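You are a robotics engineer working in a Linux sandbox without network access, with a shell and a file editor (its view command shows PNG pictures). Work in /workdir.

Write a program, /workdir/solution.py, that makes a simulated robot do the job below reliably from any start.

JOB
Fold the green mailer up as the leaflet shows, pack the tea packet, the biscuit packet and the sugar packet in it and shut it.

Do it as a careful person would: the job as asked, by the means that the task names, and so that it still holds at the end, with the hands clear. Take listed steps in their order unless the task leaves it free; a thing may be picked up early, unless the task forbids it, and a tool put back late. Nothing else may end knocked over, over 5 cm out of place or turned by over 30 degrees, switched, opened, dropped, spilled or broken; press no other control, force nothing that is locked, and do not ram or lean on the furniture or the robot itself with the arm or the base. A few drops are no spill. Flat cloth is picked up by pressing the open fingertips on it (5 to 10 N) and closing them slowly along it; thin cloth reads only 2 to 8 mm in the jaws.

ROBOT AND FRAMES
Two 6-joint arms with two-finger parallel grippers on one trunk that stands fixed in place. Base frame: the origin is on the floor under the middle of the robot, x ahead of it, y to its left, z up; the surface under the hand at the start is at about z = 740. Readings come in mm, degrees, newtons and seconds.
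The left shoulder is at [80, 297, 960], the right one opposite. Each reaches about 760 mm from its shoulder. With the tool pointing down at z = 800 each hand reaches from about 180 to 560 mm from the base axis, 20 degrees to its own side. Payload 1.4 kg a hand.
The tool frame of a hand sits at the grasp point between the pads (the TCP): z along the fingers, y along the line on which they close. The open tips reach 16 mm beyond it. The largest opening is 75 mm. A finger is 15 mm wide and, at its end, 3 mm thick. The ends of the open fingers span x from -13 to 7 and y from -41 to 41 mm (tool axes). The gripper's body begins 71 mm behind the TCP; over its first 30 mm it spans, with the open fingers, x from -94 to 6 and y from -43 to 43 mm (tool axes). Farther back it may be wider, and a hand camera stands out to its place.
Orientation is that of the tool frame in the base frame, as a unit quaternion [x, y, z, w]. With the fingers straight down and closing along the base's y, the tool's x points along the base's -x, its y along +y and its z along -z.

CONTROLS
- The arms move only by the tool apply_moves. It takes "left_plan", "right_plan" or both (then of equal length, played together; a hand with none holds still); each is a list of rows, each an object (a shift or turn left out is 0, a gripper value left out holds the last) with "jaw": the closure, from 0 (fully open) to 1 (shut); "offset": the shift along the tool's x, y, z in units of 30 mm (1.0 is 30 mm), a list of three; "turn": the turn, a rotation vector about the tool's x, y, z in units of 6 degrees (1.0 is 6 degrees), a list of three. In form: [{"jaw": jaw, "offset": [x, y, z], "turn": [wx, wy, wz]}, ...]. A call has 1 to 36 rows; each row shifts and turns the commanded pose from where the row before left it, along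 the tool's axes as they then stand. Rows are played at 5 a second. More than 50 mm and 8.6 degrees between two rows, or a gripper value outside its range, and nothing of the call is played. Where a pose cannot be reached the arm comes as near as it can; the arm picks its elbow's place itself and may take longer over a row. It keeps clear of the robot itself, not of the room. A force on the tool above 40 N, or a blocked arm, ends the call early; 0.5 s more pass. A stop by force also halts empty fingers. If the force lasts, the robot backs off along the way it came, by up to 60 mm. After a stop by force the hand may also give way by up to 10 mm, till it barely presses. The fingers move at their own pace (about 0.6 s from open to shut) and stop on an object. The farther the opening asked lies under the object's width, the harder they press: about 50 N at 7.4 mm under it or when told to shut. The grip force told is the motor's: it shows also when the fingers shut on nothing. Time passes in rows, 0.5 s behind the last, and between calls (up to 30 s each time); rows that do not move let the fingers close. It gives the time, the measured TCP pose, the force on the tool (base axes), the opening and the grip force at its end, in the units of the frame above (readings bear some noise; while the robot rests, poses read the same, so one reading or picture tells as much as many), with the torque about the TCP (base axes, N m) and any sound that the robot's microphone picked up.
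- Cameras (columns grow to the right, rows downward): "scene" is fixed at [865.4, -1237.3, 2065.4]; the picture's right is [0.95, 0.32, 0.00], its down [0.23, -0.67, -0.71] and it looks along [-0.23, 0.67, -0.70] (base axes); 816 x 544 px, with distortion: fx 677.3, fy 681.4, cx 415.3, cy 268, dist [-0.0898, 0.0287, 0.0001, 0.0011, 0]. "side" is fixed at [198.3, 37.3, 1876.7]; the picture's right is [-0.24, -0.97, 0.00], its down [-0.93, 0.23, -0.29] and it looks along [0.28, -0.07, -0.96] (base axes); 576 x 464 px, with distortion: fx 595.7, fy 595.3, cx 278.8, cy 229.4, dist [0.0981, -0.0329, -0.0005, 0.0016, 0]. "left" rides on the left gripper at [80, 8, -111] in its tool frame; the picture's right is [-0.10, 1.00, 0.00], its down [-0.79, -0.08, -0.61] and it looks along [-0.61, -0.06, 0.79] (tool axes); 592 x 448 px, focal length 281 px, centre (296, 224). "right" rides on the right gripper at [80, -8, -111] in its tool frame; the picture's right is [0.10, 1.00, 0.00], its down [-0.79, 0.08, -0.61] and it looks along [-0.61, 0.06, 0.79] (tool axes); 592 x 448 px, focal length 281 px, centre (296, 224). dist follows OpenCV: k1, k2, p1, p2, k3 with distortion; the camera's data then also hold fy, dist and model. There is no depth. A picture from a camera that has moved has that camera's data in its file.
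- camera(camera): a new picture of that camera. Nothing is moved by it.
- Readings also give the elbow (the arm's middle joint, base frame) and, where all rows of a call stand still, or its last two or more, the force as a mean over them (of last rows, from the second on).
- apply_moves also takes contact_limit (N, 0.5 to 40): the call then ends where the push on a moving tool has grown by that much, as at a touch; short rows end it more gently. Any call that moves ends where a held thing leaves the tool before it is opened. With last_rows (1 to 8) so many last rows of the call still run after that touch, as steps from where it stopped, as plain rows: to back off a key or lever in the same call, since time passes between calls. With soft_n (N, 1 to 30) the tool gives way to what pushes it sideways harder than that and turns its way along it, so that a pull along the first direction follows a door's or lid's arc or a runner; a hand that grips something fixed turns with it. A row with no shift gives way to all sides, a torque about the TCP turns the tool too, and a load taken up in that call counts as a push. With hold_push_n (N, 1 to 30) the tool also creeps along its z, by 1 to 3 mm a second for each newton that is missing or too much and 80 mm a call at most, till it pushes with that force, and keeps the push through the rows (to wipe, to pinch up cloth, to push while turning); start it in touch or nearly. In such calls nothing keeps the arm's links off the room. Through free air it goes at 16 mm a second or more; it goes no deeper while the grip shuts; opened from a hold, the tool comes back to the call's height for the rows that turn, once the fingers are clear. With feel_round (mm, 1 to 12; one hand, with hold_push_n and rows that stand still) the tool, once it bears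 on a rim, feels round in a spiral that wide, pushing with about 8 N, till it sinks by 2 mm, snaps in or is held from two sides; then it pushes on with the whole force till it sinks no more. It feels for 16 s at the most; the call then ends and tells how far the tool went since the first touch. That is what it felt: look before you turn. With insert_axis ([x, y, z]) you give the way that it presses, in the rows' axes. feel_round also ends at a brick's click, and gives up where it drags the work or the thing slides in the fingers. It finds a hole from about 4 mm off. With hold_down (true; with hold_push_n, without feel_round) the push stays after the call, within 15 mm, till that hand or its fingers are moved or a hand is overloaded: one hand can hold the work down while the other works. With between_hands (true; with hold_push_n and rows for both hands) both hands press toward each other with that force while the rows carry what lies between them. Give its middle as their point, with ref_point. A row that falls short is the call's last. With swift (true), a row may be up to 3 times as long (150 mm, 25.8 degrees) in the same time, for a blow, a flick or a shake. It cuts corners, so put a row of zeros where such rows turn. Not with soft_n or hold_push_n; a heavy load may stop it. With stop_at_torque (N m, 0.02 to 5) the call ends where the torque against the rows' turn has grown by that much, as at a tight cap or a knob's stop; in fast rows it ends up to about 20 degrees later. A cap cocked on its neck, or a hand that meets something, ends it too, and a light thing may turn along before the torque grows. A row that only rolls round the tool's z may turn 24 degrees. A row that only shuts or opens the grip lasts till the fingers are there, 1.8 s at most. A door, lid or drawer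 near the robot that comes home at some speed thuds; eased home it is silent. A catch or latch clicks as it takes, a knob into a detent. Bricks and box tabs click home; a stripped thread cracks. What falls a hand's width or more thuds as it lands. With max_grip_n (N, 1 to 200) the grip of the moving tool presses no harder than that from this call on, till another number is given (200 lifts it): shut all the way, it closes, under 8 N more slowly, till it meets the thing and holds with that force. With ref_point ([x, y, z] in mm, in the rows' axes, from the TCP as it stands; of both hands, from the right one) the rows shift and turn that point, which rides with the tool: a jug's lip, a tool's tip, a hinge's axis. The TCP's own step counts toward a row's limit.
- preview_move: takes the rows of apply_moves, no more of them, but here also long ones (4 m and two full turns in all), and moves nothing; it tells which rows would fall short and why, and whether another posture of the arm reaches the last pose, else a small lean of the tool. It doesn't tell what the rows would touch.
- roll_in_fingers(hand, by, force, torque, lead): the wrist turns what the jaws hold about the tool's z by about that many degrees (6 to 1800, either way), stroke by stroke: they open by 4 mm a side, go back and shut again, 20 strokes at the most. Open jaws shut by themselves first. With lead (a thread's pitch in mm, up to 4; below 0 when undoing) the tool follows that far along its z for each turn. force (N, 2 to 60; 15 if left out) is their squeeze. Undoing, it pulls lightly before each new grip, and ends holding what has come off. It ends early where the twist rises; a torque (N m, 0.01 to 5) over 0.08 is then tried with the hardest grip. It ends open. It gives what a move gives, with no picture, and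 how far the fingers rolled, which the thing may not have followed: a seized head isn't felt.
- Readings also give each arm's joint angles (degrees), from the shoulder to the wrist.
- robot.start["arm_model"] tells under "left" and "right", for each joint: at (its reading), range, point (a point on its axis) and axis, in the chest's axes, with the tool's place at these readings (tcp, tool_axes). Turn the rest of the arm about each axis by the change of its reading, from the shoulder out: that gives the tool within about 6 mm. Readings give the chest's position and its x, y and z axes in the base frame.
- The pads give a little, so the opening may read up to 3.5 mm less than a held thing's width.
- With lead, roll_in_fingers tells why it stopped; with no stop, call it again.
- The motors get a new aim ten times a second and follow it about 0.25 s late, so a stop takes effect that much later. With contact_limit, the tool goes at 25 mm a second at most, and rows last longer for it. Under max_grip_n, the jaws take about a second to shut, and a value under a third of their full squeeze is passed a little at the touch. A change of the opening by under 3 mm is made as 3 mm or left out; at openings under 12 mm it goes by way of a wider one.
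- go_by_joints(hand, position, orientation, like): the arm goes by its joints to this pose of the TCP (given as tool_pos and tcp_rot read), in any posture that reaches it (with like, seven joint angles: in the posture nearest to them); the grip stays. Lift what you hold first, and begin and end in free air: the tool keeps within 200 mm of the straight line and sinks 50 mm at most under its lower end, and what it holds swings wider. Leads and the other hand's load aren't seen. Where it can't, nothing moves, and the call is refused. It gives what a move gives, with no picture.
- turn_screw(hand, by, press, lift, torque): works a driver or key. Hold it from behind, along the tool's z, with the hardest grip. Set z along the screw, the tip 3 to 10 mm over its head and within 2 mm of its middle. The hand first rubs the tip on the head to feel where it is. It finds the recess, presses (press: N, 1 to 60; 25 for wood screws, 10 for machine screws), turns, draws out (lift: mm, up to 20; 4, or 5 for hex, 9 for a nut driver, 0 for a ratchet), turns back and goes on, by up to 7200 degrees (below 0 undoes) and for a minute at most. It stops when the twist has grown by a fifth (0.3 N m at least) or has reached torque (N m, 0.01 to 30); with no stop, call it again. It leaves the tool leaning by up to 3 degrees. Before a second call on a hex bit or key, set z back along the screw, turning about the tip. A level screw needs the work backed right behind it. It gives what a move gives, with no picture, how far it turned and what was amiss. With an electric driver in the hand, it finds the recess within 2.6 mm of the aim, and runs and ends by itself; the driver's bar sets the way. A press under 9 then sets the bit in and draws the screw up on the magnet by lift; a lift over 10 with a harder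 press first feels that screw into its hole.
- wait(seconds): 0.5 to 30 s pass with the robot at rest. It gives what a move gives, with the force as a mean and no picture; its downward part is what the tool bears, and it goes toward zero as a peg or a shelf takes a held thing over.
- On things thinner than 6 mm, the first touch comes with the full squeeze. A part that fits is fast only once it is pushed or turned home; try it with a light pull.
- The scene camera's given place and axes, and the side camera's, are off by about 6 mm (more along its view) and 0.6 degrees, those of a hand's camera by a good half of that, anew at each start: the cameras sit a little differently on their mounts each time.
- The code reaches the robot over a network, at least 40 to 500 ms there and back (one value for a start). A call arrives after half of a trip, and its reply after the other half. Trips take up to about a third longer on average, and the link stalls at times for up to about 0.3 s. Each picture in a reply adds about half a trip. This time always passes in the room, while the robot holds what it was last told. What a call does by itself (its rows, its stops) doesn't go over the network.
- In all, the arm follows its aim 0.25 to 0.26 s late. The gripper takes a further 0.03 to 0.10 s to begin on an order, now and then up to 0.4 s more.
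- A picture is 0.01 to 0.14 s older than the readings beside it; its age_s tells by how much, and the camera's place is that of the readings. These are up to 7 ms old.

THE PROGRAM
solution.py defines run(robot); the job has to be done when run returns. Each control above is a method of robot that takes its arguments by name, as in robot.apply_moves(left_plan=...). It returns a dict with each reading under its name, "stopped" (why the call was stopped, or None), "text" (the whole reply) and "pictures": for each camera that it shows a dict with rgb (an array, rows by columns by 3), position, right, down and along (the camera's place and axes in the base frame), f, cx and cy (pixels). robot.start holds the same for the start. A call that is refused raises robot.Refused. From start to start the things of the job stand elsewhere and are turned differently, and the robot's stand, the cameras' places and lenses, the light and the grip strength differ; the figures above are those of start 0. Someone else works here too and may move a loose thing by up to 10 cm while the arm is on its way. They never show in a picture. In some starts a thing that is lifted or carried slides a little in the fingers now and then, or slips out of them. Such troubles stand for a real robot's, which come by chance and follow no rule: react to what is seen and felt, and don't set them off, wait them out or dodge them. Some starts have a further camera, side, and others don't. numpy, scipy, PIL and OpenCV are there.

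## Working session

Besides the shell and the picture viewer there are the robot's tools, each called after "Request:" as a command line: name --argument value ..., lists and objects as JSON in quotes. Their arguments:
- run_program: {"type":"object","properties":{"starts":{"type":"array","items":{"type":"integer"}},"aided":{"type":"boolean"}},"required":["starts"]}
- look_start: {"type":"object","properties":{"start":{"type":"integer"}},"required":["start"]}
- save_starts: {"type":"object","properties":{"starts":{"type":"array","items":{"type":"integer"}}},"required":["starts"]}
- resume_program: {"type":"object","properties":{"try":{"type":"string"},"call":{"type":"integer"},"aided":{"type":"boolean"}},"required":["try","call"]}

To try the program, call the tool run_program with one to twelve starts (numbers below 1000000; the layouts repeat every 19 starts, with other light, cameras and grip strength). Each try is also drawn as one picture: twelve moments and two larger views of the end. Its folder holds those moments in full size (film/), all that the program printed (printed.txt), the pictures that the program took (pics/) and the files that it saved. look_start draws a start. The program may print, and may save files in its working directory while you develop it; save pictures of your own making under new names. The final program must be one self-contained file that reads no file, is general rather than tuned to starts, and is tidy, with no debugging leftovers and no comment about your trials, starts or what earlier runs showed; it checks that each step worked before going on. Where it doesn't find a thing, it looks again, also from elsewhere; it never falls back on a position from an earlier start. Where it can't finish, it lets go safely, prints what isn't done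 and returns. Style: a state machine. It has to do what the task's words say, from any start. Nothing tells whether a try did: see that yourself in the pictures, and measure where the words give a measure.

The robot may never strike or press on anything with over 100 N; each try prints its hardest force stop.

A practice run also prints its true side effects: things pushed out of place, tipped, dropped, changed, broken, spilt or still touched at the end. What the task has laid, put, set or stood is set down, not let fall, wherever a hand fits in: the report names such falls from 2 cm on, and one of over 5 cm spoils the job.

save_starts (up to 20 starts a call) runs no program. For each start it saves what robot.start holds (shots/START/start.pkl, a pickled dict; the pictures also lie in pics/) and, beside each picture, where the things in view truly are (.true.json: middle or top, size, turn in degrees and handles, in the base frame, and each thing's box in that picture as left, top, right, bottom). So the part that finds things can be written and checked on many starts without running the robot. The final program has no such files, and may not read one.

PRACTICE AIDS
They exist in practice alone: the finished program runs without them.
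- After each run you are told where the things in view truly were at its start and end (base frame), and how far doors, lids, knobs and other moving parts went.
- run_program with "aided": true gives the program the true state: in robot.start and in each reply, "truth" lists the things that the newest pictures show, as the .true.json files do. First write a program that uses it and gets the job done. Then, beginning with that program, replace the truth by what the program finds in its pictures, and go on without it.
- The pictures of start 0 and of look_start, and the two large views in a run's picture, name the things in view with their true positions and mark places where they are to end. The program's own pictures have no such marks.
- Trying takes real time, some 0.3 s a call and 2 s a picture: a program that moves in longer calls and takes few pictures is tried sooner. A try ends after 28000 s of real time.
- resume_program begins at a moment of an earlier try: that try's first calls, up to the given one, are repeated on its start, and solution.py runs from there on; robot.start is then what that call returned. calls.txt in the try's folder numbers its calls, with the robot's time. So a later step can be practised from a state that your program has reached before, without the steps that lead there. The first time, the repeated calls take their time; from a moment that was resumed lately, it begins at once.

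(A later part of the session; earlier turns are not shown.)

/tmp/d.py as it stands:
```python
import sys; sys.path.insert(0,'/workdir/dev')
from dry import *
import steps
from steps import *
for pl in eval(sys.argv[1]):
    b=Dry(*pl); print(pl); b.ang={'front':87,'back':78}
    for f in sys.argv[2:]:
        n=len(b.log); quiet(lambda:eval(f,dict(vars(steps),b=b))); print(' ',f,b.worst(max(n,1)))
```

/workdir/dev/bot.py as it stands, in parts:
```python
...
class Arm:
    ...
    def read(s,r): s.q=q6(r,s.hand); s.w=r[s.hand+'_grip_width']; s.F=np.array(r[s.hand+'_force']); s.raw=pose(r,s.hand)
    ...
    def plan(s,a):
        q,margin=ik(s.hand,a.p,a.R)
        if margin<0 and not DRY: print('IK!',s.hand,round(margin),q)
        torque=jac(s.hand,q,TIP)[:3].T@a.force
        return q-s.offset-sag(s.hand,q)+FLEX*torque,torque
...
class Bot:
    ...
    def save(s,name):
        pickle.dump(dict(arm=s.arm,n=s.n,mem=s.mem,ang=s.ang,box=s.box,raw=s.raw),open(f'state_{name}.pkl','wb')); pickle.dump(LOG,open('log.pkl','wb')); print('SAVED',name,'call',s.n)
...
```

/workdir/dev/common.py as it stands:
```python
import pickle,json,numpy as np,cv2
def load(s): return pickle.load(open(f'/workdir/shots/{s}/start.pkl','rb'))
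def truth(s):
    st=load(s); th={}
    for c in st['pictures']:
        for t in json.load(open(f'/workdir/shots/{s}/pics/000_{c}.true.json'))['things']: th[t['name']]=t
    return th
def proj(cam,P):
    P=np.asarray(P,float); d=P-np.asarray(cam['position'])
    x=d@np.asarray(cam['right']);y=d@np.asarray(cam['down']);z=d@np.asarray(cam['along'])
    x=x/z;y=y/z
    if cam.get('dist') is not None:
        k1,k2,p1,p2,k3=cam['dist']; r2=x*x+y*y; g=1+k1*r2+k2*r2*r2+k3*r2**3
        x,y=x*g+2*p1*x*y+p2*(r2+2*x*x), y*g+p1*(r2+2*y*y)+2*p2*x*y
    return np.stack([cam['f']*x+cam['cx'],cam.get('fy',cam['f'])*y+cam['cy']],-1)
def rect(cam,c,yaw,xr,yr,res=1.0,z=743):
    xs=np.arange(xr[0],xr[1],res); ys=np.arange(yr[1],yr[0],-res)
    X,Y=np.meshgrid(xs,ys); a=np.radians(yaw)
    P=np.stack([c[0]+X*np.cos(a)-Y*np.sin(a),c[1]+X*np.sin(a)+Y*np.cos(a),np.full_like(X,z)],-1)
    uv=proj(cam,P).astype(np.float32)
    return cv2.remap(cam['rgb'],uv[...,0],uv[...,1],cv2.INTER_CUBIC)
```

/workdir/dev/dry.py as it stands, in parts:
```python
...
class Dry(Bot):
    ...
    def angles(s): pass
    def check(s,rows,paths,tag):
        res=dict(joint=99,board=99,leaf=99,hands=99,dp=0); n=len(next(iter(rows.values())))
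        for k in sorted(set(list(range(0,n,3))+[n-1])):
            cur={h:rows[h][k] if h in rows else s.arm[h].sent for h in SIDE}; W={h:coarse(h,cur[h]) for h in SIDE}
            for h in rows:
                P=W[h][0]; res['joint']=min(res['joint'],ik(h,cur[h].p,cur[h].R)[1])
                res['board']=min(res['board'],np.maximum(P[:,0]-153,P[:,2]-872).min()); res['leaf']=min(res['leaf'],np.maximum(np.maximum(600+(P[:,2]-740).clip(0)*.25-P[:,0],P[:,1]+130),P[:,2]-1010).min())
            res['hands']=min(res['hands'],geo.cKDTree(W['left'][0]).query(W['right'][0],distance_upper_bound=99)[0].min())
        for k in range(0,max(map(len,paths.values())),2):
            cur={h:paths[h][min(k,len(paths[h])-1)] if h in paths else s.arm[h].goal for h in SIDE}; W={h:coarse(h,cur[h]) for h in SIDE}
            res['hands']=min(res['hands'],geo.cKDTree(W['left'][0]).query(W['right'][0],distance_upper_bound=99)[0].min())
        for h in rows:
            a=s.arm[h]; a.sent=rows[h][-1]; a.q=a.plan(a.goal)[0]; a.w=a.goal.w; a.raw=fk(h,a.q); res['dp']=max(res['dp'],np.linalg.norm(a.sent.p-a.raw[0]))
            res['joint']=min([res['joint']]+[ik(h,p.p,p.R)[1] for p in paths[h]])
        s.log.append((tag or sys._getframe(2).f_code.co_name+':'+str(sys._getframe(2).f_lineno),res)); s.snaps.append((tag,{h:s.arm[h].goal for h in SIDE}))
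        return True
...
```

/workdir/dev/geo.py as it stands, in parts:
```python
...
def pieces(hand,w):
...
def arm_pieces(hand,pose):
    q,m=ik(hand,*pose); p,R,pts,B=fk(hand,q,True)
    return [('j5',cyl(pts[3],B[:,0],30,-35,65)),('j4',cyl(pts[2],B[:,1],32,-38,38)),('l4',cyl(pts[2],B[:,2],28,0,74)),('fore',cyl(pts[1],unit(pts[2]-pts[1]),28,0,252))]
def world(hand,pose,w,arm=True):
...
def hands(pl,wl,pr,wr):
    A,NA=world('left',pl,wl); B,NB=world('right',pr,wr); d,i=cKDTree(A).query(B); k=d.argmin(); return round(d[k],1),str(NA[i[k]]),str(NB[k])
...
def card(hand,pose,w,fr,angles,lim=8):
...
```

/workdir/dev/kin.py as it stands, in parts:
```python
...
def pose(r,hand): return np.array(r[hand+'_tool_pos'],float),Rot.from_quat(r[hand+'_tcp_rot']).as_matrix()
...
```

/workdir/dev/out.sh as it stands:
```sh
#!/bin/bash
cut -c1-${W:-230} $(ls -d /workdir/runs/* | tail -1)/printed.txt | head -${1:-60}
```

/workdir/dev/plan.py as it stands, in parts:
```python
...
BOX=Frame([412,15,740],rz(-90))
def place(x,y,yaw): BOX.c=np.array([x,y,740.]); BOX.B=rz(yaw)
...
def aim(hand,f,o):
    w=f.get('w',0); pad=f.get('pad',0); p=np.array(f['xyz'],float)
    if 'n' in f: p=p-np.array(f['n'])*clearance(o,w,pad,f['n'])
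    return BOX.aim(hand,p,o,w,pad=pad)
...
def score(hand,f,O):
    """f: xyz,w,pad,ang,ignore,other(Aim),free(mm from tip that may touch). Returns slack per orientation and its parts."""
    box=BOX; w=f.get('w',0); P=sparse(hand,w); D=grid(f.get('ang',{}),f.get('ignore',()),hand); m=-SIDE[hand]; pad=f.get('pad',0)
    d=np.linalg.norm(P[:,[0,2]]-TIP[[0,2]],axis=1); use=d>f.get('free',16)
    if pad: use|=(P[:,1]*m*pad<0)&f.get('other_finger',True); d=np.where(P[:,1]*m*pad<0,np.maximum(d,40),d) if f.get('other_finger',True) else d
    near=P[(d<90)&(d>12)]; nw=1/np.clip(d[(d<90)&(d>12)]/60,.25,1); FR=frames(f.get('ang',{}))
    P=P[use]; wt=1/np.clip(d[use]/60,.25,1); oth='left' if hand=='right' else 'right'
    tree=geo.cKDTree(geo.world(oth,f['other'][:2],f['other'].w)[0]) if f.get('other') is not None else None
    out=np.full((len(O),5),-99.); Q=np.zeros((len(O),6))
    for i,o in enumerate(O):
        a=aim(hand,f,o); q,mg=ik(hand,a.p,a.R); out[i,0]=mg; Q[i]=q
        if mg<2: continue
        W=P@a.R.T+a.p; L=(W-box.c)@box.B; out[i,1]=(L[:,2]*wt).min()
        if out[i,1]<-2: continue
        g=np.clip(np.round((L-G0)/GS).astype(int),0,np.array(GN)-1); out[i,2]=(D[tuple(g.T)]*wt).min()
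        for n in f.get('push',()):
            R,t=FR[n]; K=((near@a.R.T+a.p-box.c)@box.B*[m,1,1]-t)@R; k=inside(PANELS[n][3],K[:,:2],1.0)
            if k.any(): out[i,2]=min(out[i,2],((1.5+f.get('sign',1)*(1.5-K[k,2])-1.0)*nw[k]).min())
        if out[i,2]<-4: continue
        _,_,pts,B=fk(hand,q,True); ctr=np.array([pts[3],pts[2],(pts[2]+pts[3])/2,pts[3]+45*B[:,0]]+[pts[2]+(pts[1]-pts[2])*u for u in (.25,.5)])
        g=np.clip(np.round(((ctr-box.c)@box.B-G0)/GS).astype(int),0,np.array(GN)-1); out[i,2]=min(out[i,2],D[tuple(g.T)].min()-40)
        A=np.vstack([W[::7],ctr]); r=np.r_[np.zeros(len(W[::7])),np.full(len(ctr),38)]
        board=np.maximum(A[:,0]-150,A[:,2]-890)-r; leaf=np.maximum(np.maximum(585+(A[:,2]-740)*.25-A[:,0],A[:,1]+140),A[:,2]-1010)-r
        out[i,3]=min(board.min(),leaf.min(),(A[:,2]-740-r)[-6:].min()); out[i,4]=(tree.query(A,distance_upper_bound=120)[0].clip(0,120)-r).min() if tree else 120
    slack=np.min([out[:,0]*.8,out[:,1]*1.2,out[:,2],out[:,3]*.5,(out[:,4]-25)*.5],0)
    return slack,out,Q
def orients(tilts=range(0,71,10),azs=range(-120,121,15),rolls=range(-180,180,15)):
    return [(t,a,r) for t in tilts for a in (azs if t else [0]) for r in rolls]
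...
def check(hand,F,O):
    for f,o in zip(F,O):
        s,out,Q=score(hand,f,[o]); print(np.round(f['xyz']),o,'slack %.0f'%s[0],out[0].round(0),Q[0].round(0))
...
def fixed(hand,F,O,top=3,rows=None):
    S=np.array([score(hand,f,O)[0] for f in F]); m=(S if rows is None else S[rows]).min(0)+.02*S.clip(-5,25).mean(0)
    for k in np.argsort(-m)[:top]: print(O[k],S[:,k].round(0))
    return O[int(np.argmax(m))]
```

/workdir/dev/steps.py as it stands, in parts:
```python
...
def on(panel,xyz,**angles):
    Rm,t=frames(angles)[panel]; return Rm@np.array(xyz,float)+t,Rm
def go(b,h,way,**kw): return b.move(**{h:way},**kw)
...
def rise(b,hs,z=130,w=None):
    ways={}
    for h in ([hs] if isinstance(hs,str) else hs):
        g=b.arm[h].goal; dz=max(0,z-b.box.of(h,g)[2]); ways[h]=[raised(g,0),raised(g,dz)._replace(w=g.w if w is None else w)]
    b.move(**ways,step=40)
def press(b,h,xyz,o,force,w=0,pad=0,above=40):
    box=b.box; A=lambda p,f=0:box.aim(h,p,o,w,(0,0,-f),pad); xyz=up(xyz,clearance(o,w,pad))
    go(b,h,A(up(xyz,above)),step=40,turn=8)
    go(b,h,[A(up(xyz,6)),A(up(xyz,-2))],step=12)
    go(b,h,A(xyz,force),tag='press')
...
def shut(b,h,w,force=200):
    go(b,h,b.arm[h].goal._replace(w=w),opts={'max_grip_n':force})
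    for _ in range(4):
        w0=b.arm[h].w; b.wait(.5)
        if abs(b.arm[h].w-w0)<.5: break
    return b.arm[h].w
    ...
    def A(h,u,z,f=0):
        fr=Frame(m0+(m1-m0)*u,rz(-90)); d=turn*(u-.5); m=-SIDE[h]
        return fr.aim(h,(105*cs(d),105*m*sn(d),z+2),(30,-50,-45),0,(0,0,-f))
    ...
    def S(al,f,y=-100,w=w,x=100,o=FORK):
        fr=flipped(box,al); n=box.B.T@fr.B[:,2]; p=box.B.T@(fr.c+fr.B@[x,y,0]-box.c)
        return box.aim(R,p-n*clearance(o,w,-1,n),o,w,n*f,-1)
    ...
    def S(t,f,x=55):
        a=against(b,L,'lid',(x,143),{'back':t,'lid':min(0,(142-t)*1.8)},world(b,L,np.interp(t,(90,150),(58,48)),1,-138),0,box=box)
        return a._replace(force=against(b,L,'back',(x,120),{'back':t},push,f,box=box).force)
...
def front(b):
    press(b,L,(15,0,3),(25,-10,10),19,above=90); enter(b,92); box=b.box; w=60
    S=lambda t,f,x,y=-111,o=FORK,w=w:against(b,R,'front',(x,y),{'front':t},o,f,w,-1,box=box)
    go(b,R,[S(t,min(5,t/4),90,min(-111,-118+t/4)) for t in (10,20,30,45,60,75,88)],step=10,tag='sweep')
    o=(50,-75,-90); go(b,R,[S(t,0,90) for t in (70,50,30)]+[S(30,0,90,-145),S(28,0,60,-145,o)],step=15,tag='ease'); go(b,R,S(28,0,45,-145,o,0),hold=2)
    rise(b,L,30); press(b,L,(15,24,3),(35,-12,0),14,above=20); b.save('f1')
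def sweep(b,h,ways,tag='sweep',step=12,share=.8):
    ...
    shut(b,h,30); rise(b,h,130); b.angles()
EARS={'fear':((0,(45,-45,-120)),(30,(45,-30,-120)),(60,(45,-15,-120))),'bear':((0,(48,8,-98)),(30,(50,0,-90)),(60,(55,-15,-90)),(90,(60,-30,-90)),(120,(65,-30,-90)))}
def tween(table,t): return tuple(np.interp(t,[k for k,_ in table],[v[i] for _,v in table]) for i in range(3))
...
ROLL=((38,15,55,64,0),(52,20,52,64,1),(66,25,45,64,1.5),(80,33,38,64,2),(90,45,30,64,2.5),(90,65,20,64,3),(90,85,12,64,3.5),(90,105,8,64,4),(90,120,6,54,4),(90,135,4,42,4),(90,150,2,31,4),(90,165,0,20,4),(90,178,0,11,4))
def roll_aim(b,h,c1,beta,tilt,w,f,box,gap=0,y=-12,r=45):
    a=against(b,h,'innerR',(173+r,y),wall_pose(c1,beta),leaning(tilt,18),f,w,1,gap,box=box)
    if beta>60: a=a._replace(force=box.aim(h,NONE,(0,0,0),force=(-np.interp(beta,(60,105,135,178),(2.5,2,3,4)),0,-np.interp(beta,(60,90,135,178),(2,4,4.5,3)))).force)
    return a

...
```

View /workdir/runs/045_start12/film/11_316s.png

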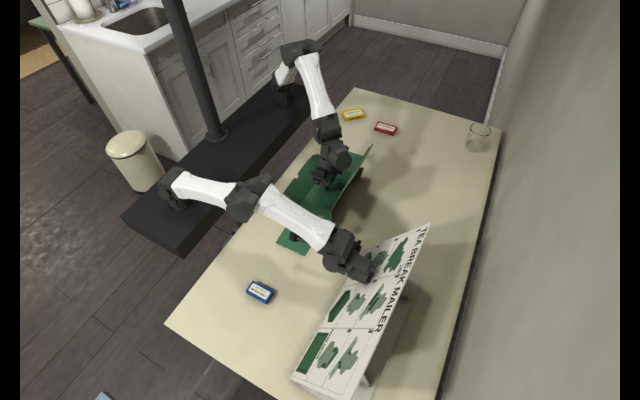

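```bash
cd /workdir; cat > /tmp/l.py <<'E'
import sys; sys.path.insert(0,'/workdir/dev')
from common import *
from steps import *
import geo
from PIL import Image
ims=[]
for s in (12,0,5):
    st=load(s); cam=st['pictures']['scene']; k=4
    im=cv2.resize(np.clip(255*(cam['rgb']/255.)**.6,0,255).astype(np.uint8),None,fx=k,fy=k,interpolation=cv2.INTER_CUBIC)
    h='right'; p=pose(st,h)
    for n,v in geo.arm_pieces(h,p)+[(n,v@p[1].T+p[0]) for n,v in geo.pieces(h,75) if n in('motor','body','cam')]:
        u=(proj(cam,v)*k+k/2).astype(np.int32); cv2.polylines(im,[cv2.convexHull(u)],True,(255,0,0) if n=='j5' else (0,255,255),1)
    c=(proj(cam,p[0]+[0,0,150])*k).astype(int); ims.append(im[max(0,c[1]-300):max(0,c[1]-300)+600,c[0]-250:c[0]+250])
Image.fromarray(np.hstack(ims)).save('tmp/a.png')
E
python3 /tmp/l.py
```

```text
(no output)
```

View /workdir/tmp/a.png

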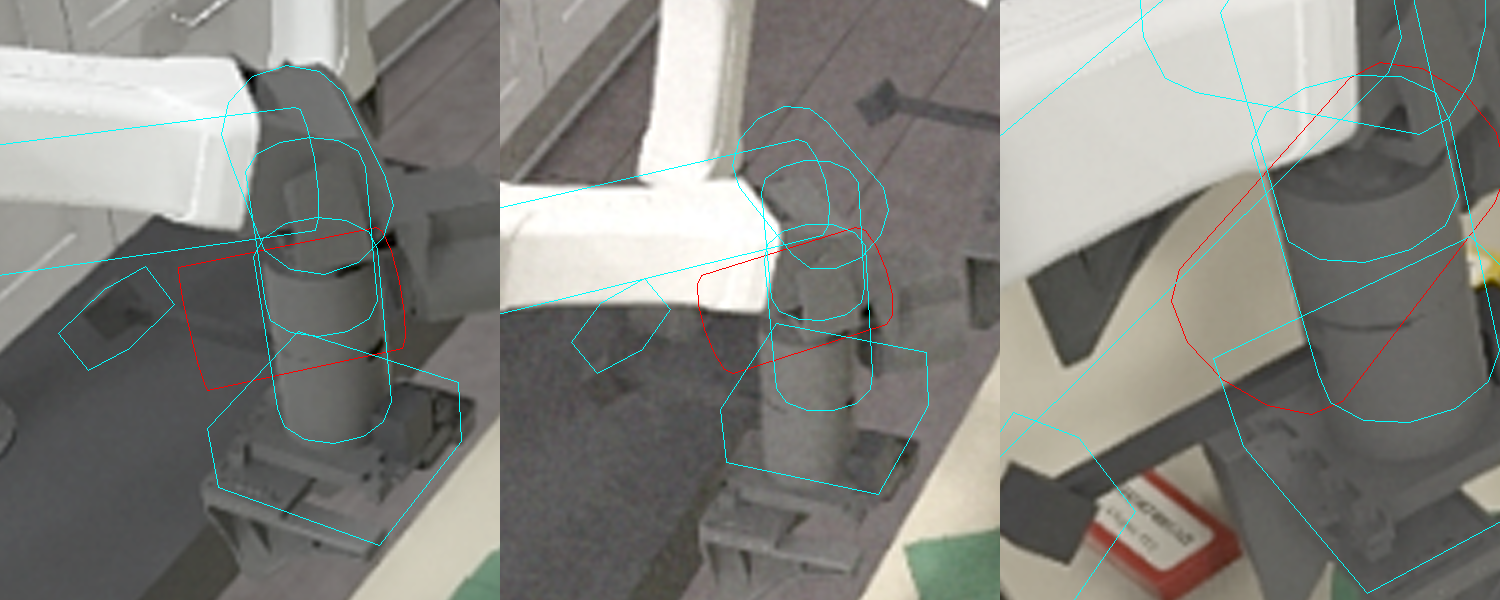

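```bash
cd /workdir; sed -i "s/('j5',cyl(pts\[3\],B\[:,0\],30,-35,65))/('j5',cyl(pts[3],B[:,0],33,-100,30))/" dev/geo.py; sed -i 's/c\[0\]-250:c\[0\]+250/c[0]-150:c[0]+350/; s/(12,0,5)/(12,3,7)/' /tmp/l.py; python3 /tmp/l.py; sed -i 's/pts\[3\]+45\*B\[:,0\]/pts[3]-35*B[:,0],pts[3]-70*B[:,0]/; s/(A\[:,2\]-740-r)\[-6:\]/(A[:,2]-740-r)[-7:]/' dev/plan.py
```

```text
(no output)
```

View /workdir/tmp/a.png

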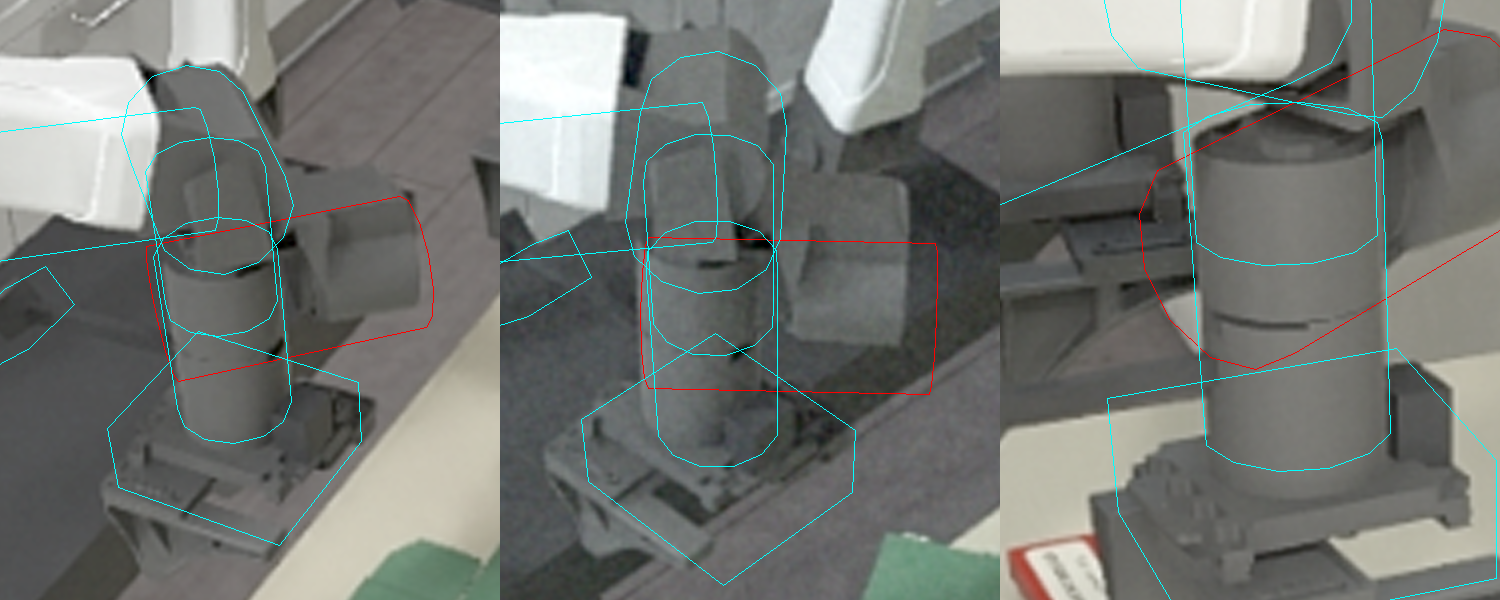

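```bash
cd /workdir; python3 - <<'E'
s=open('dev/steps.py').read()
old=s[s.index("    o=(50,-75,-90); go(b,R,[S(t,0,90) for t in (70,50,30)]"):s.index("    rise(b,L,30); press(b,L,(15,24,3)")]
new='''    o=(50,-75,-90); go(b,R,[S(t,0,90) for t in (70,50,30)],step=15,tag='ease')
    P=lambda y,w:b.box.aim(R,on('front',(92,y,1.5),front=40)[0],(50,-86,-90),w)
    go(b,R,P(-105,50),step=12,tag='fork'); print(shut(b,R,0,25)); b.angles(); shut(b,R,44)
    go(b,R,[P(-150,44),S(28,0,60,-150,o,44)],step=15,tag='out'); go(b,R,S(28,0,45,-145,o,0),hold=2)
'''
s=s.replace(old,new)
s=s.replace("'bear':((0,(48,8,-98)),(30,(50,0,-90)),(60,(55,-15,-90))","'bear':((0,(48,-12,-85)),(30,(50,-12,-90)),(60,(55,-15,-90))")
open('dev/steps.py','w').write(s)
s=open('dev/dry.py').read()
s=s.replace("np.maximum(600+(P[:,2]-740).clip(0)*.25-P[:,0],P[:,1]+130)","np.maximum(590+(P[:,2]-740).clip(0)*.55-P[:,0],P[:,1]+115)")
open('dev/dry.py','w').write(s)
s=open('dev/plan.py').read()
s=s.replace("np.maximum(585+(A[:,2]-740)*.25-A[:,0],A[:,1]+140)","np.maximum(585+(A[:,2]-740)*.55-A[:,0],A[:,1]+115)")
open('dev/plan.py','w').write(s)
E
cp /tmp/d.py dev/d.py; sed -i "s/b.ang={'front':87,'back':78}/b.ang={'front':87,'back':82,'bearR':-25,'bearL':-25}/" dev/d.py
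python3 dev/d.py "[(409,47,-50)]" "front(b)" "front2(b)"; python3 dev/d.py "[(395,10,-90),(385,10,-90)]" "ears(b,R)" "ears(b,L)"
```

```text
(409, 47, -50)
  front(b) joint 17@3go:9  board 20@14go:9  leaf 99@1go:9  hands 17@1go:9  dp 87@2press  
  front2(b) joint 20@19sweep  board 20@19sweep  leaf 99@19sweep  hands 28@24back  dp 90@21sweep  
(395, 10, -90)
  ears(b,R) joint 8@4go:9  board 30@5behind  leaf 32@11go:9  hands 38@8sweep  dp 84@15sweep  
  ears(b,L) joint 8@24behind  board 33@24behind  leaf 99@19go:9  hands 40@27sweep  dp 87@34sweep  
(385, 10, -90)
  ears(b,R) joint 5@4go:9  board 27@5behind  leaf 42@11go:9  hands 39@8sweep  dp 82@15sweep  
  ears(b,L) joint 6@24behind  board 25@24behind  leaf 99@19go:9  hands 41@27sweep  dp 85@34sweep  
```

Request:
resume_program --try "042_start12" --call 78 --aided true

```text
start 12: the program ran to its end; ended at 415 s after 105 calls; force stops 0; side effects: none; picture: runs/046_start12/film.png
truly, at the start (base frame, mm): green mailer middle [408.0, 50.0, 741.0], turned -90.0 degrees; tea packet middle [303.0, 476.0, 748.0], turned 45.0 degrees; green mailer inside top [412.0, 50.0, 743.0], turned -90.0 degrees; biscuit packet middle [433.0, 354.0, 748.0], turned -27.0 degrees; sugar packet middle [297.0, -202.0, 748.0], turned -116.0 degrees; green mailer right front ear middle [314.0, -67.0, 741.0], turned to -0.0 degrees (shut 90.0, open 0.0); green mailer front wall middle [313.0, 49.0, 741.0], turned to -0.0 degrees (shut 90.0, open 0.0); green mailer right outer wall middle [408.0, -80.0, 741.0], turned to -0.0 degrees (shut 90.0, open 0.0); green mailer left inner wall middle [407.0, 259.0, 741.0], turned to 0.0 degrees (shut 90.0, open 0.0); green mailer right wall top middle [408.0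, -120.0, 741.0], turned to 0.0 degrees (shut 90.0, open 0.0); green mailer left wall top middle [407.0, 220.0, 741.0], turned to 0.0 degrees (shut 90.0, open 0.0); green mailer left front ear middle [313.0, 166.0, 741.0], turned to -0.0 degrees (shut 90.0, open 0.0); green mailer right inner wall middle [408.0, -159.0, 741.0], turned to 0.0 degrees (shut 90.0, open 0.0); green mailer left outer wall middle [407.0, 180.0, 741.0], turned to -0.0 degrees (shut 90.0, open 0.0); green mailer right back ear middle [502.0, -66.0, 741.0], turned to 0.0 degrees (shut 90.0, open 0.0); green mailer back wall middle [503.0, 50.0, 741.0], turned to -0.0 degrees (shut 90.0, open 0.0)
truly, at the end (base frame, mm): green mailer middle [399.0, 8.0, 741.0], turned -90.0 degrees; tea packet middle [303.0, 476.0, 748.0], turned 45.0 degrees; green mailer inside top [403.0, 8.0, 743.0], turned -90.0 degrees; biscuit packet middle [468.0, 452.0, 748.0], turned 0.0 degrees; sugar packet middle [403.0, -396.0, 748.0], turned 180.0 degrees; green mailer lid middle [485.0, 8.0, 869.0], turned to -9.8 degrees (shut 90.0, open 0.0); green mailer left lid wing middle [485.0, 117.0, 868.0], turned to 0.1 degrees (shut 90.0, open 0.0); green mailer left back ear middle [437.0, 105.0, 780.0], turned to 75.7 degrees (shut 90.0, open 0.0); green mailer left wall top middle [399.0, 178.0, 742.0], turned to -0.0 degrees (shut 90.0, open 0.0); green mailer left inner wall middle [399.0, 217.0, 742.0], turned to -0.0 degrees (shut 90.0, open 0.0); green mailer left outer wall middle [399.0, 138.0, 742.0], turned to 0.0 degrees (shut 90.0, open 0.0); green mailer left front ear middle [363.0, 100.0, 779.0], turned to 85.6 degrees (shut 90.0, open 0.0); green mailer right lid wing middle [485.0, -101.0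, 868.0], turned to 0.1 degrees (shut 90.0, open 0.0); green mailer front wall middle [336.0, 8.0, 778.0], turned to 84.5 degrees (shut 90.0, open 0.0); green mailer back wall middle [463.0, 8.0, 778.0], turned to 82.2 degrees (shut 90.0, open 0.0); green mailer right front ear middle [363.0, -84.0, 779.0], turned to 85.5 degrees (shut 90.0, open 0.0)
truly, parts that move: green mailer right front ear turns from 90 (shut) to 0 (open) degrees: -0 at the start, -41.6 to 146.3 on the way, 85.5 at the end; green mailer front wall turns from 90 (shut) to 0 (open) degrees: -0 at the start, -0 to 150.4 on the way, 84.5 at the end; green mailer right outer wall turns from 90 (shut) to 0 (open) degrees: -0 at the start, -0 to 0.3 on the way, 0 at the end; green mailer left inner wall turns from 90 (shut) to 0 (open) degrees: 0 at the start, 0 to 0 on the way, -0 at the end; green mailer right wall top turns from 90 (shut) to 0 (open) degrees: 0 at the start, 0 to 0.9 on the way, 0.9 at the end; green mailer left wall top turns from 90 (shut) to 0 (open) degrees: 0 at the start, -0.1 to 0 on the way, -0 at the end; green mailer left front ear turns from 90 (shut) to 0 (open) degrees: -0 at the start, -41.6 to 146.4 on the way, 85.6 at the end; green mailer right inner wall turns from 90 (shut) to 0 (open) degrees: 0 at the start, 0 to 0 on the way, -0 at the end
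.   5.1] e[-1.4 -0.  -0.9] F[-0.1  0.2 22.8] w0 | [399.0, 9.0, 741.0] -90.0 0 bearR=76
151 up r at[166.3  23.4  96.6] e[ 0.3 -1.6  1.6] F[-0.8  3.  -1.1] w0 | [399.0, 9.0, 741.0] -90.0 0 
SAVED earsr call 152
157 press r at[19.9 -1.3  0.7] e[-0.1 -1.3 -5.3] F[-2.  -0.3 17.8] w0 | [399.0, 9.0, 741.0] -90.0 0 lid=-10
159 behind l at[121.2 -91.3  20.4] e[-1.1  0.6  1.6] F[ 0.2  0.3 -2. ] w0 | [399.0, 9.0, 741.0] -90.0 0 
   settle l [ 0.6 -1.1  1.6]
161 sweep l at[122.2 -38.7  20.8] e[ 0.5 -5.1 -3.8] F[ 0.  -3.9  1.7] w0 161 sweep r at[19.2 -2.2  0.4] e[-0.8 -2.2 -5.5] F[-0.4  0.5 19.6] w0 | [399.0, 9.0, 741.0] -90.0 0 front=83 fearL=39
162 sweep l at[ 94.2 -19.8  18.3] e[-2.3 -2.9 -3. ] F[ 1.4 -1.7  1.5] w0 162 sweep r at[18.8 -1.5  0.8] e[-1.2 -1.5 -5.2] F[ 1.5 -0.5 19.3] w0 | [399.0, 9.0, 741.0] -90.0 0 front=90 fearL=90
163 sweep l at[ 63.7 -33.3  13.4] e[-2.7 -9.8 -8.2] F[ 0.8  2.8 -1.1] w0 163 sweep r at[20.7 -1.5  0.5] e[ 0.7 -1.5 -5.5] F[ 1.6 -1.8 19.7] w0 | [399.0, 9.0, 741.0] -90.0 0 front=85 fearL=145
| [399.0, 9.0, 741.0] -90.0 0 fearL=146
166 ease l at[129.1 -32.3  20.7] e[-0.6 -0.5 -2.2] F[-0.2  1.8 -2. ] w0 166 ease r at[20.  -1.2  0.7] e[-0.  -1.2 -5.2] F[-0.6 -0.2 19.8] w0 | [399.0, 9.0, 741.0] -90.0 0 fearL=86
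167 up l at[163.5 -25.1  95.4] e[-1.5 -0.1  0.4] F[-0.8 -0.5 -1.2] w0 | [399.0, 9.0, 741.0] -90.0 0 
   settle l [-7.   0.8 -8.2]
   settle l [-4.6 -0.5 -6.5]
171 behind l at[125.4  98.9  16.7] e[2.6 5.5 0. ] F[ 2.3  5.  -1.7] w0 | [399.0, 8.0, 741.0] -90.0 0 back=80 bearL=-24
   settle l [5.5 2.6 0. ]
   settle l [4.5 2.8 0.7]
   settle l [ 3.1  2.7 -0.3]
175 sweep l at[126.   40.4  22.6] e[ 0.6  3.4 -2.4] F[-0.1  3.9 -2.9] w0 175 sweep r at[19.9 -1.2  0.3] e[ 0.9 -1.2 -5.7] F[-0.8 -0.6 18.9] w0 | [399.0, 8.0, 741.0] -90.0 0 back=87 bearL=41
176 sweep l at[93.5 16.3 20.6] e[-3.6 -0.6 -0.8] F[1.9 1.  0.9] w0 176 sweep r at[17.2 -2.   1.2] e[-1.8 -2.  -4.8] F[ 0.3  2.  20.8] w0 | [399.0, 8.0, 741.0] -90.0 0 bearL=92
177 sweep l at[65.7 26.3 14.9] e[ 0.4  0.6 -6.9] F[ 2.1 -2.1  1. ] w0 177 sweep r at[16.6 -3.9  0.9] e[-2.4 -3.9 -5.1] F[ 0.5  2.4 20. ] w0 | [399.0, 8.0, 741.0] -90.0 0 back=82 bearL=129
| [399.0, 8.0, 741.0] -90.0 0 bearL=130
180 ease l at[131.3  30.8  20.9] e[-1.4 -2.1 -2.2] F[-1.1 -3.4  2. ] w0 180 ease r at[19.4 -1.6  0.8] e[ 0.4 -1.6 -5.2] F[-0.3 -1.3 19.2] w0 | [399.0, 8.0, 741.0] -90.0 0 bearL=76
181 up l at[165.6  25.5  96.2] e[-0.4  0.5  1.2] F[-1.   1.7 -1.1] w0 | [399.0, 8.0, 741.0] -90.0 0 
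SAVED earsl call 182
```

```bash
cd /workdir; W=240 dev/out.sh 34
```

```text
81 press l at[18.7 -1.   6.2] e[-1.9  0.2 -0.3] F[ 0.8 -0.2 20.9] w0 | [413.0, 43.0, 741.0] -52.0 0 back=88
85 under r at[ 121.4 -103.5   25.7] e[-1.7 -0.7 -1. ] F[ 0.5 -1.4  3.2] w60 | [413.0, 43.0, 741.0] -52.0 0 
86 in r at[  91.  -104.6   26.5] e[ 3.9  0.1 -1.2] F[ 4.3 -1.6 -0.8] w60 | [413.0, 43.0, 741.0] -52.0 0 fearR=18 front=6
87 sweep r at[ 88.  -62.3  71.7] e[ 6.7 -2.  -8.1] F[ 1.2 -5.7  1.8] w60 | [417.0, 45.0, 741.0] -49.0 0 fearR=16 front=72 back=87
88 ease r at[  79.  -100.7   50.7] e[-0.1 -0.1 -1.2] F[-0.4  1.4  1.1] w60 | [417.0, 45.0, 741.0] -49.0 0 fearR=15 front=34
89 fork r at[ 89.4 -96.8  28.5] e[-2.6 -2.6 -2.5] F[ 0.3 -0.8 -3. ] w50 | [417.0, 45.0, 741.0] -49.0 0 
2.7
| [417.0, 45.0, 741.0] -49.0 0 fearR=4 front=40
96 out r at[  48.  -135.1   57.4] e[-0.5 -1.4 -2. ] F[ 0.4  0.6 -2.5] w44 | [417.0, 45.0, 741.0] -49.0 0 fearR=11 front=34
101 press l at[11.  24.8  7.7] e[-4.7  1.6  0.5] F[ 0.3 -1.2 15. ] w0 | [418.0, 45.0, 741.0] -49.0 0 
SAVED f1 call 101
102 sweep r at[ 15.3 -96.9  46.1] e[ 0.3 -3.7 -5. ] F[ 1.2 -2.9 -2.7] w0 102 sweep l at[10.1 23.3  7.8] e[-5.5  0.   0.6] F[ 1.8  0.7 17.3] w0 | [418.0, 45.0, 741.0] -49.0 0 front=56
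103 sweep r at[ 15.8 -65.2  57.3] e[ 0.8 -1.5 -4.2] F[ 0.  -4.1  1.8] w0 103 sweep l at[ 9.7 22.6  8.3] e[-5.9 -0.7  1. ] F[ 2.   1.9 17.6] w0 | [418.0, 45.0, 741.0] -49.0 0 front=91
104 sweep r at[ 17.1 -32.5  49.7] e[ 2.1 -0.3 -5.6] F[-0.7 -6.   3.2] w0 104 sweep l at[ 9.8 22.3  8.1] e[-5.9 -1.   0.9] F[ 1.2  2.1 16. ] w0 | [418.0, 45.0, 741.0] -49.0 0 fearR=2 front=122
105 sweep r at[ 16.8 -15.2  36.3] e[ 1.8 -3.8 -2. ] F[ 1. -8.  9.] w0 105 sweep l at[ 9.1 23.2  8.5] e[-6.6 -0.   1.2] F[ 1.3 -0.2 17.5] w0 | [418.0, 45.0, 741.0] -49.0 0 fearR=-15 front=143 fearL=-14
106 sweep r at[ 16.2 -12.3  32.4] e[ 1.2 -4.4 -0.7] F[  1.3 -11.3  11.7] w0 106 sweep l at[ 9.1 23.2  8.5] e[-6.6 -0.   1.2] F[ 2.3  0.9 16.1] w0 | [418.0, 45.0, 741.0] -49.0 0 fearR=-28 front=147 fearL=-27
| [418.0, 45.0, 741.0] -49.0 0 fearR=-42 front=150 fearL=-42
109 back r at[ 14.3 -82.2  56.6] e[-0.7 -0.1 -0.5] F[ 0.2  1.6 -2.9] w0 109 back l at[ 9.8 26.3  8.5] e[-5.8  3.1  1.3] F[ 2.9 -1.7 19.1] w0 | [418.0, 45.0, 741.0] -49.0 0 fearR=-21 front=90 fearL=-21
110 off r at[  57.4 -113.1  129.2] e[-2.6 -3.1 -0.8] F[ 0.1  0.1 -1.6] w0 | [418.0, 45.0, 741.0] -49.0 0 
SAVED f2 call 111
114 straddle r at[ 35.7 -60.6  45.5] e[ 0.7 -1.4 -3. ] F[-0.1 -0.   2. ] w44 | [418.0, 45.0, 741.0] -49.0 0 back=85
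2.7
118 slide r at[ 31.7 -61.   49.9] e[-1.3  2.2  1.4] F[-3.3  3.2 -0.1] w3 | [399.0, 8.0, 742.0] -90.0 0 back=80
| [399.0, 8.0, 741.0] -90.0 0 
SAVED s call 121
126 press l at[19.2  0.2  5.6] e[-0.8  0.2 -0.4] F[-2.  -1.9 19.5] w0 | [399.0, 8.0, 741.0] -90.0 0 
   settle r [6.  1.  4.8]
129 behind r at[121.8 -90.7  21.6] e[-0.4 -1.3 -1.6] F[-0.5 -0.6 -4. ] w0 | [399.0, 8.0, 741.0] -90.0 0 
   settle r [-1.3  0.4 -1.6]
131 sweep r at[123.5 -36.8  19.2] e[ 1.9 -4.7 -3.7] F[ 0.6 -2.1  2.1] w0 131 sweep l at[18.  -0.5  5.7] e[-2.  -0.5 -0.3] F[ 0.5  0.5 21.7] w0 | [399.0, 8.0, 741.0] -90.0 0 fearR=42
132 sweep r at[ 94.7 -19.7  20.1] e[-1.8 -2.8 -1.3] F[ 2.7 -2.   2. ] w0 132 sweep l at[18.1 -1.1  5.6] e[-1.9 -1.1 -0.4] F[ 1.6 -2.  21.2] w0 | [399.0, 8.0, 741.0] -90.0 0 fearR=92
133 sweep r at[ 64.9 -35.2  14.4] e[ -1.5 -11.7  -7.3] F[ 0.1  2.  -0.9] w0 133 sweep l at[19.  -0.3  5.8] e[-1.  -0.3 -0.2] F[ 1.2 -3.5 20.8] w0 | [399.0, 8.0, 741.0] -90.0 0 fearR=146 front=82
| [399.0, 8.0, 741.0] -90.0 0 
136 ease r at[129.8 -33.   19.1] e[ 0.1 -1.6 -3.2] F[-1.3  2.3 -3.3] w0 136 ease l at[18.8 -0.1  5.7] e[-1.2 -0.1 -0.3] F[-0.2 -0.4 22.4] w0 | [399.0, 8.0, 741.0] -90.0 0 fearR=86
```

```bash
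cd /workdir; cat > /tmp/s.py <<'E'
import sys; sys.path.insert(0,'/workdir/dev')
from plan import *
import steps
from steps import leaning,ROLL,roll_aim,wall_pose,L,R,on
place(395,10,-90)
class B: box=BOX
ang=dict(front=88,back=88,lid=-9,fearL=85,fearR=85,bearL=78,bearR=78)
print('fork')
F=[dict(xyz=(72,0,60),w=w,ang=ang,ignore=('fearR','bearR')) for w in (75,45)]
check(L,F*3,[(55,0,0)]*2+[(62,0,0)]*2+[(68,0,0)]*2)
O=orients(tilts=range(10,56,5),azs=range(-105,16,15),rolls=range(-120,61,15))
oth=[BOX.aim(L,(72,0,60),(62,0,0),75)]+[roll_aim(B,L,*ROLL[k],BOX) for k in (3,5,7,9,12)]
for xy in ((20,0),(20,20),(50,0),(50,20),(0,15)):
    print(xy); fixed(R,[dict(xyz=(*xy,5),ang=ang,ignore=('base',),other=o) for o in oth],O)
E
python3 /tmp/s.py
```

```text
fork
[72  0 60] (55, 0, 0) slack 5 [ 36.  45.   5. 139. 120.] [ 16.  29. 121.   9.  38. -64.]
[72  0 60] (55, 0, 0) slack 19 [ 36.  45.  19. 139. 120.] [ 16.  29. 121.   9.  38. -64.]
[72  0 60] (62, 0, 0) slack 5 [ 29.  24.   5. 140. 120.] [ 13.  31. 124.   2.  31. -63.]
[72  0 60] (62, 0, 0) slack 19 [ 29.  24.  19. 140. 120.] [ 13.  31. 124.   2.  31. -63.]
[72  0 60] (68, 0, 0) slack 4 [ 23.   7.   4. 131. 120.] [ 11.  33. 125.  -4.  25. -62.]
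[72  0 60] (68, 0, 0) slack 4 [ 23.   7.   4. 131. 120.] [ 11.  33. 125.  -4.  25. -62.]
(20, 0)
(40, 0, 15) [0. 0. 0. 0. 0. 0.]
(30, -60, -45) [ 2.  2.  2.  2.  2. -0.]
(55, -15, 60) [-2. -2. -2. -2. -2. -2.]
(20, 20)
(40, -15, 15) [5. 5. 5. 1. 1. 4.]
(45, -75, -15) [1. 1. 1. 1. 1. 1.]
(40, -75, -30) [ 1.  1.  1.  1.  1. -0.]
(50, 0)
(30, -60, -30) [1. 1. 1. 1. 1. 1.]
(30, -60, -15) [1. 1. 1. 1. 1. 1.]
(35, -75, -15) [1. 1. 1. 1. 1. 1.]
(50, 20)
(30, -30, 15) [1. 1. 1. 1. 1. 1.]
(45, -75, -15) [1. 1. 1. 1. 1. 1.]
(35, -30, 15) [1. 1. 1. 1. 1. 1.]
(0, 15)
(35, -60, -60) [1. 1. 1. 1. 1. 1.]
(45, -60, -30) [1. 1. 1. 1. 1. 1.]
(50, -15, 0) [ 1.  1.  1. -0. -1.  1.]
```

```bash
cd /workdir; cat >> /tmp/s.py <<'E'
import geo
for xy,o in (((20,20),(40,-15,15)),((20,20),(45,-75,-15)),((50,0),(30,-60,-30)),((50,20),(30,-30,15)),((20,0),(20,0,0)),((50,-10),(15,-75,-15)),((40,10),(25,-60,-30)),((40,10),(25,-90,-60))):
    a=BOX.aim(R,(*xy,5),o); print(xy,o,geo.card(R,a[:2],0,(BOX.c,BOX.B),ang,25),[geo.hands(x[:2],x.w,a[:2],0)[0] for x in oth])
E
sed -i 's/^for xy in ((20,0),(20,20).*/for xy in ():/' /tmp/s.py; python3 /tmp/s.py | tail -8 | sed 's/np.float64//g'
```

```text
(20, 20) (40, -15, 15) {'table': ((0.2), 'f+0'), 'base': ((-1.2), 'f-0'), 'front': ((18.4), 'body'), 'back': ((7.6), 'body'), 'lid': ((8.7), 'body'), 'tuck': ((4.5), 'j5'), 'fearR': ((4.6), 'body'), 'bearR': ((10.3), 'body'), 'wingR': ((10.8), 'body')} [(72.2), (78.1), (37.6), (25.7), (24.9), (32.2)]
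(20, 20) (45, -75, -15) {'table': ((-0.2), 'f-0'), 'base': ((-1.4), 'f+0'), 'front': ((1.5), 'body'), 'lid': ((23.7), 'f-2'), 'fearR': ((4.6), 'body')} [(58.0), (86.1), (41.6), (30.2), (26.8), (22.9)]
(50, 0) (30, -60, -30) {'table': ((1.0), 'f-0'), 'base': ((-1.5), 'f+0'), 'front': ((16.5), 'body'), 'back': ((18.9), 'f-2'), 'lid': ((10.1), 'f-2'), 'fearR': ((-1.3), 'body'), 'bearR': ((10.5), 'f-2'), 'wingR': ((8.9), 'f-2')} [(94.9), (119.8), (75.9), (66.1), (41.5), (37.1)]
(50, 20) (30, -30, 15) {'table': ((1.0), 'f+0'), 'base': ((-1.5), 'f-0'), 'front': ((13.5), 'body'), 'back': ((15.4), 'body'), 'lid': ((6.7), 'body'), 'tuck': ((8.2), 'j5'), 'fearR': ((7.9), 'body'), 'bearR': ((0.4), 'body'), 'wingR': ((14.4), 'body')} [(71.6), (79.1), (38.7), (26.2), (25.3), (23.2)]
(20, 0) (20, 0, 0) {'table': ((2.0), 'f-0'), 'base': ((-1.0), 'f-0'), 'front': ((15.0), 'body'), 'back': ((15.0), 'body'), 'lid': ((1.9), 'j5'), 'tuck': ((0.3), 'j5')} [(39.1), (48.2), (4.9), (0.2), (0.1), (1.0)]
(50, -10) (15, -75, -15) {'table': ((2.4), 'f-0'), 'base': ((-0.6), 'f-0'), 'back': ((11.4), 'f-2'), 'lid': ((0.3), 'f-2'), 'tuck': ((-0.7), 'j5'), 'fearR': ((2.0), 'body'), 'bearR': ((18.5), 'body'), 'wingR': ((1.5), 'body')} [(72.4), (90.3), (31.5), (22.7), (4.7), (7.2)]
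(40, 10) (25, -60, -30) {'table': ((1.5), 'f-0'), 'base': ((-1.5), 'f-0'), 'back': ((6.2), 'f-2'), 'lid': ((-1.5), 'f+2'), 'tuck': ((5.5), 'j5'), 'fearR': ((-1.3), 'body'), 'bearR': ((11.1), 'body'), 'wingR': ((-1.4), 'body')} [(83.2), (107.0), (55.7), (44.2), (18.0), (11.0)]
(40, 10) (25, -90, -60) {'table': ((2.1), 'f-0'), 'base': ((-0.9), 'f-0'), 'front': ((-1.3), 'body'), 'lid': ((16.6), 'body'), 'fearR': ((-1.2), 'body'), 'bearR': ((3.3), 'f-2'), 'wingR': ((10.2), 'body')} [(40.2), (72.5), (49.4), (32.0), (27.1), (25.0)]
```

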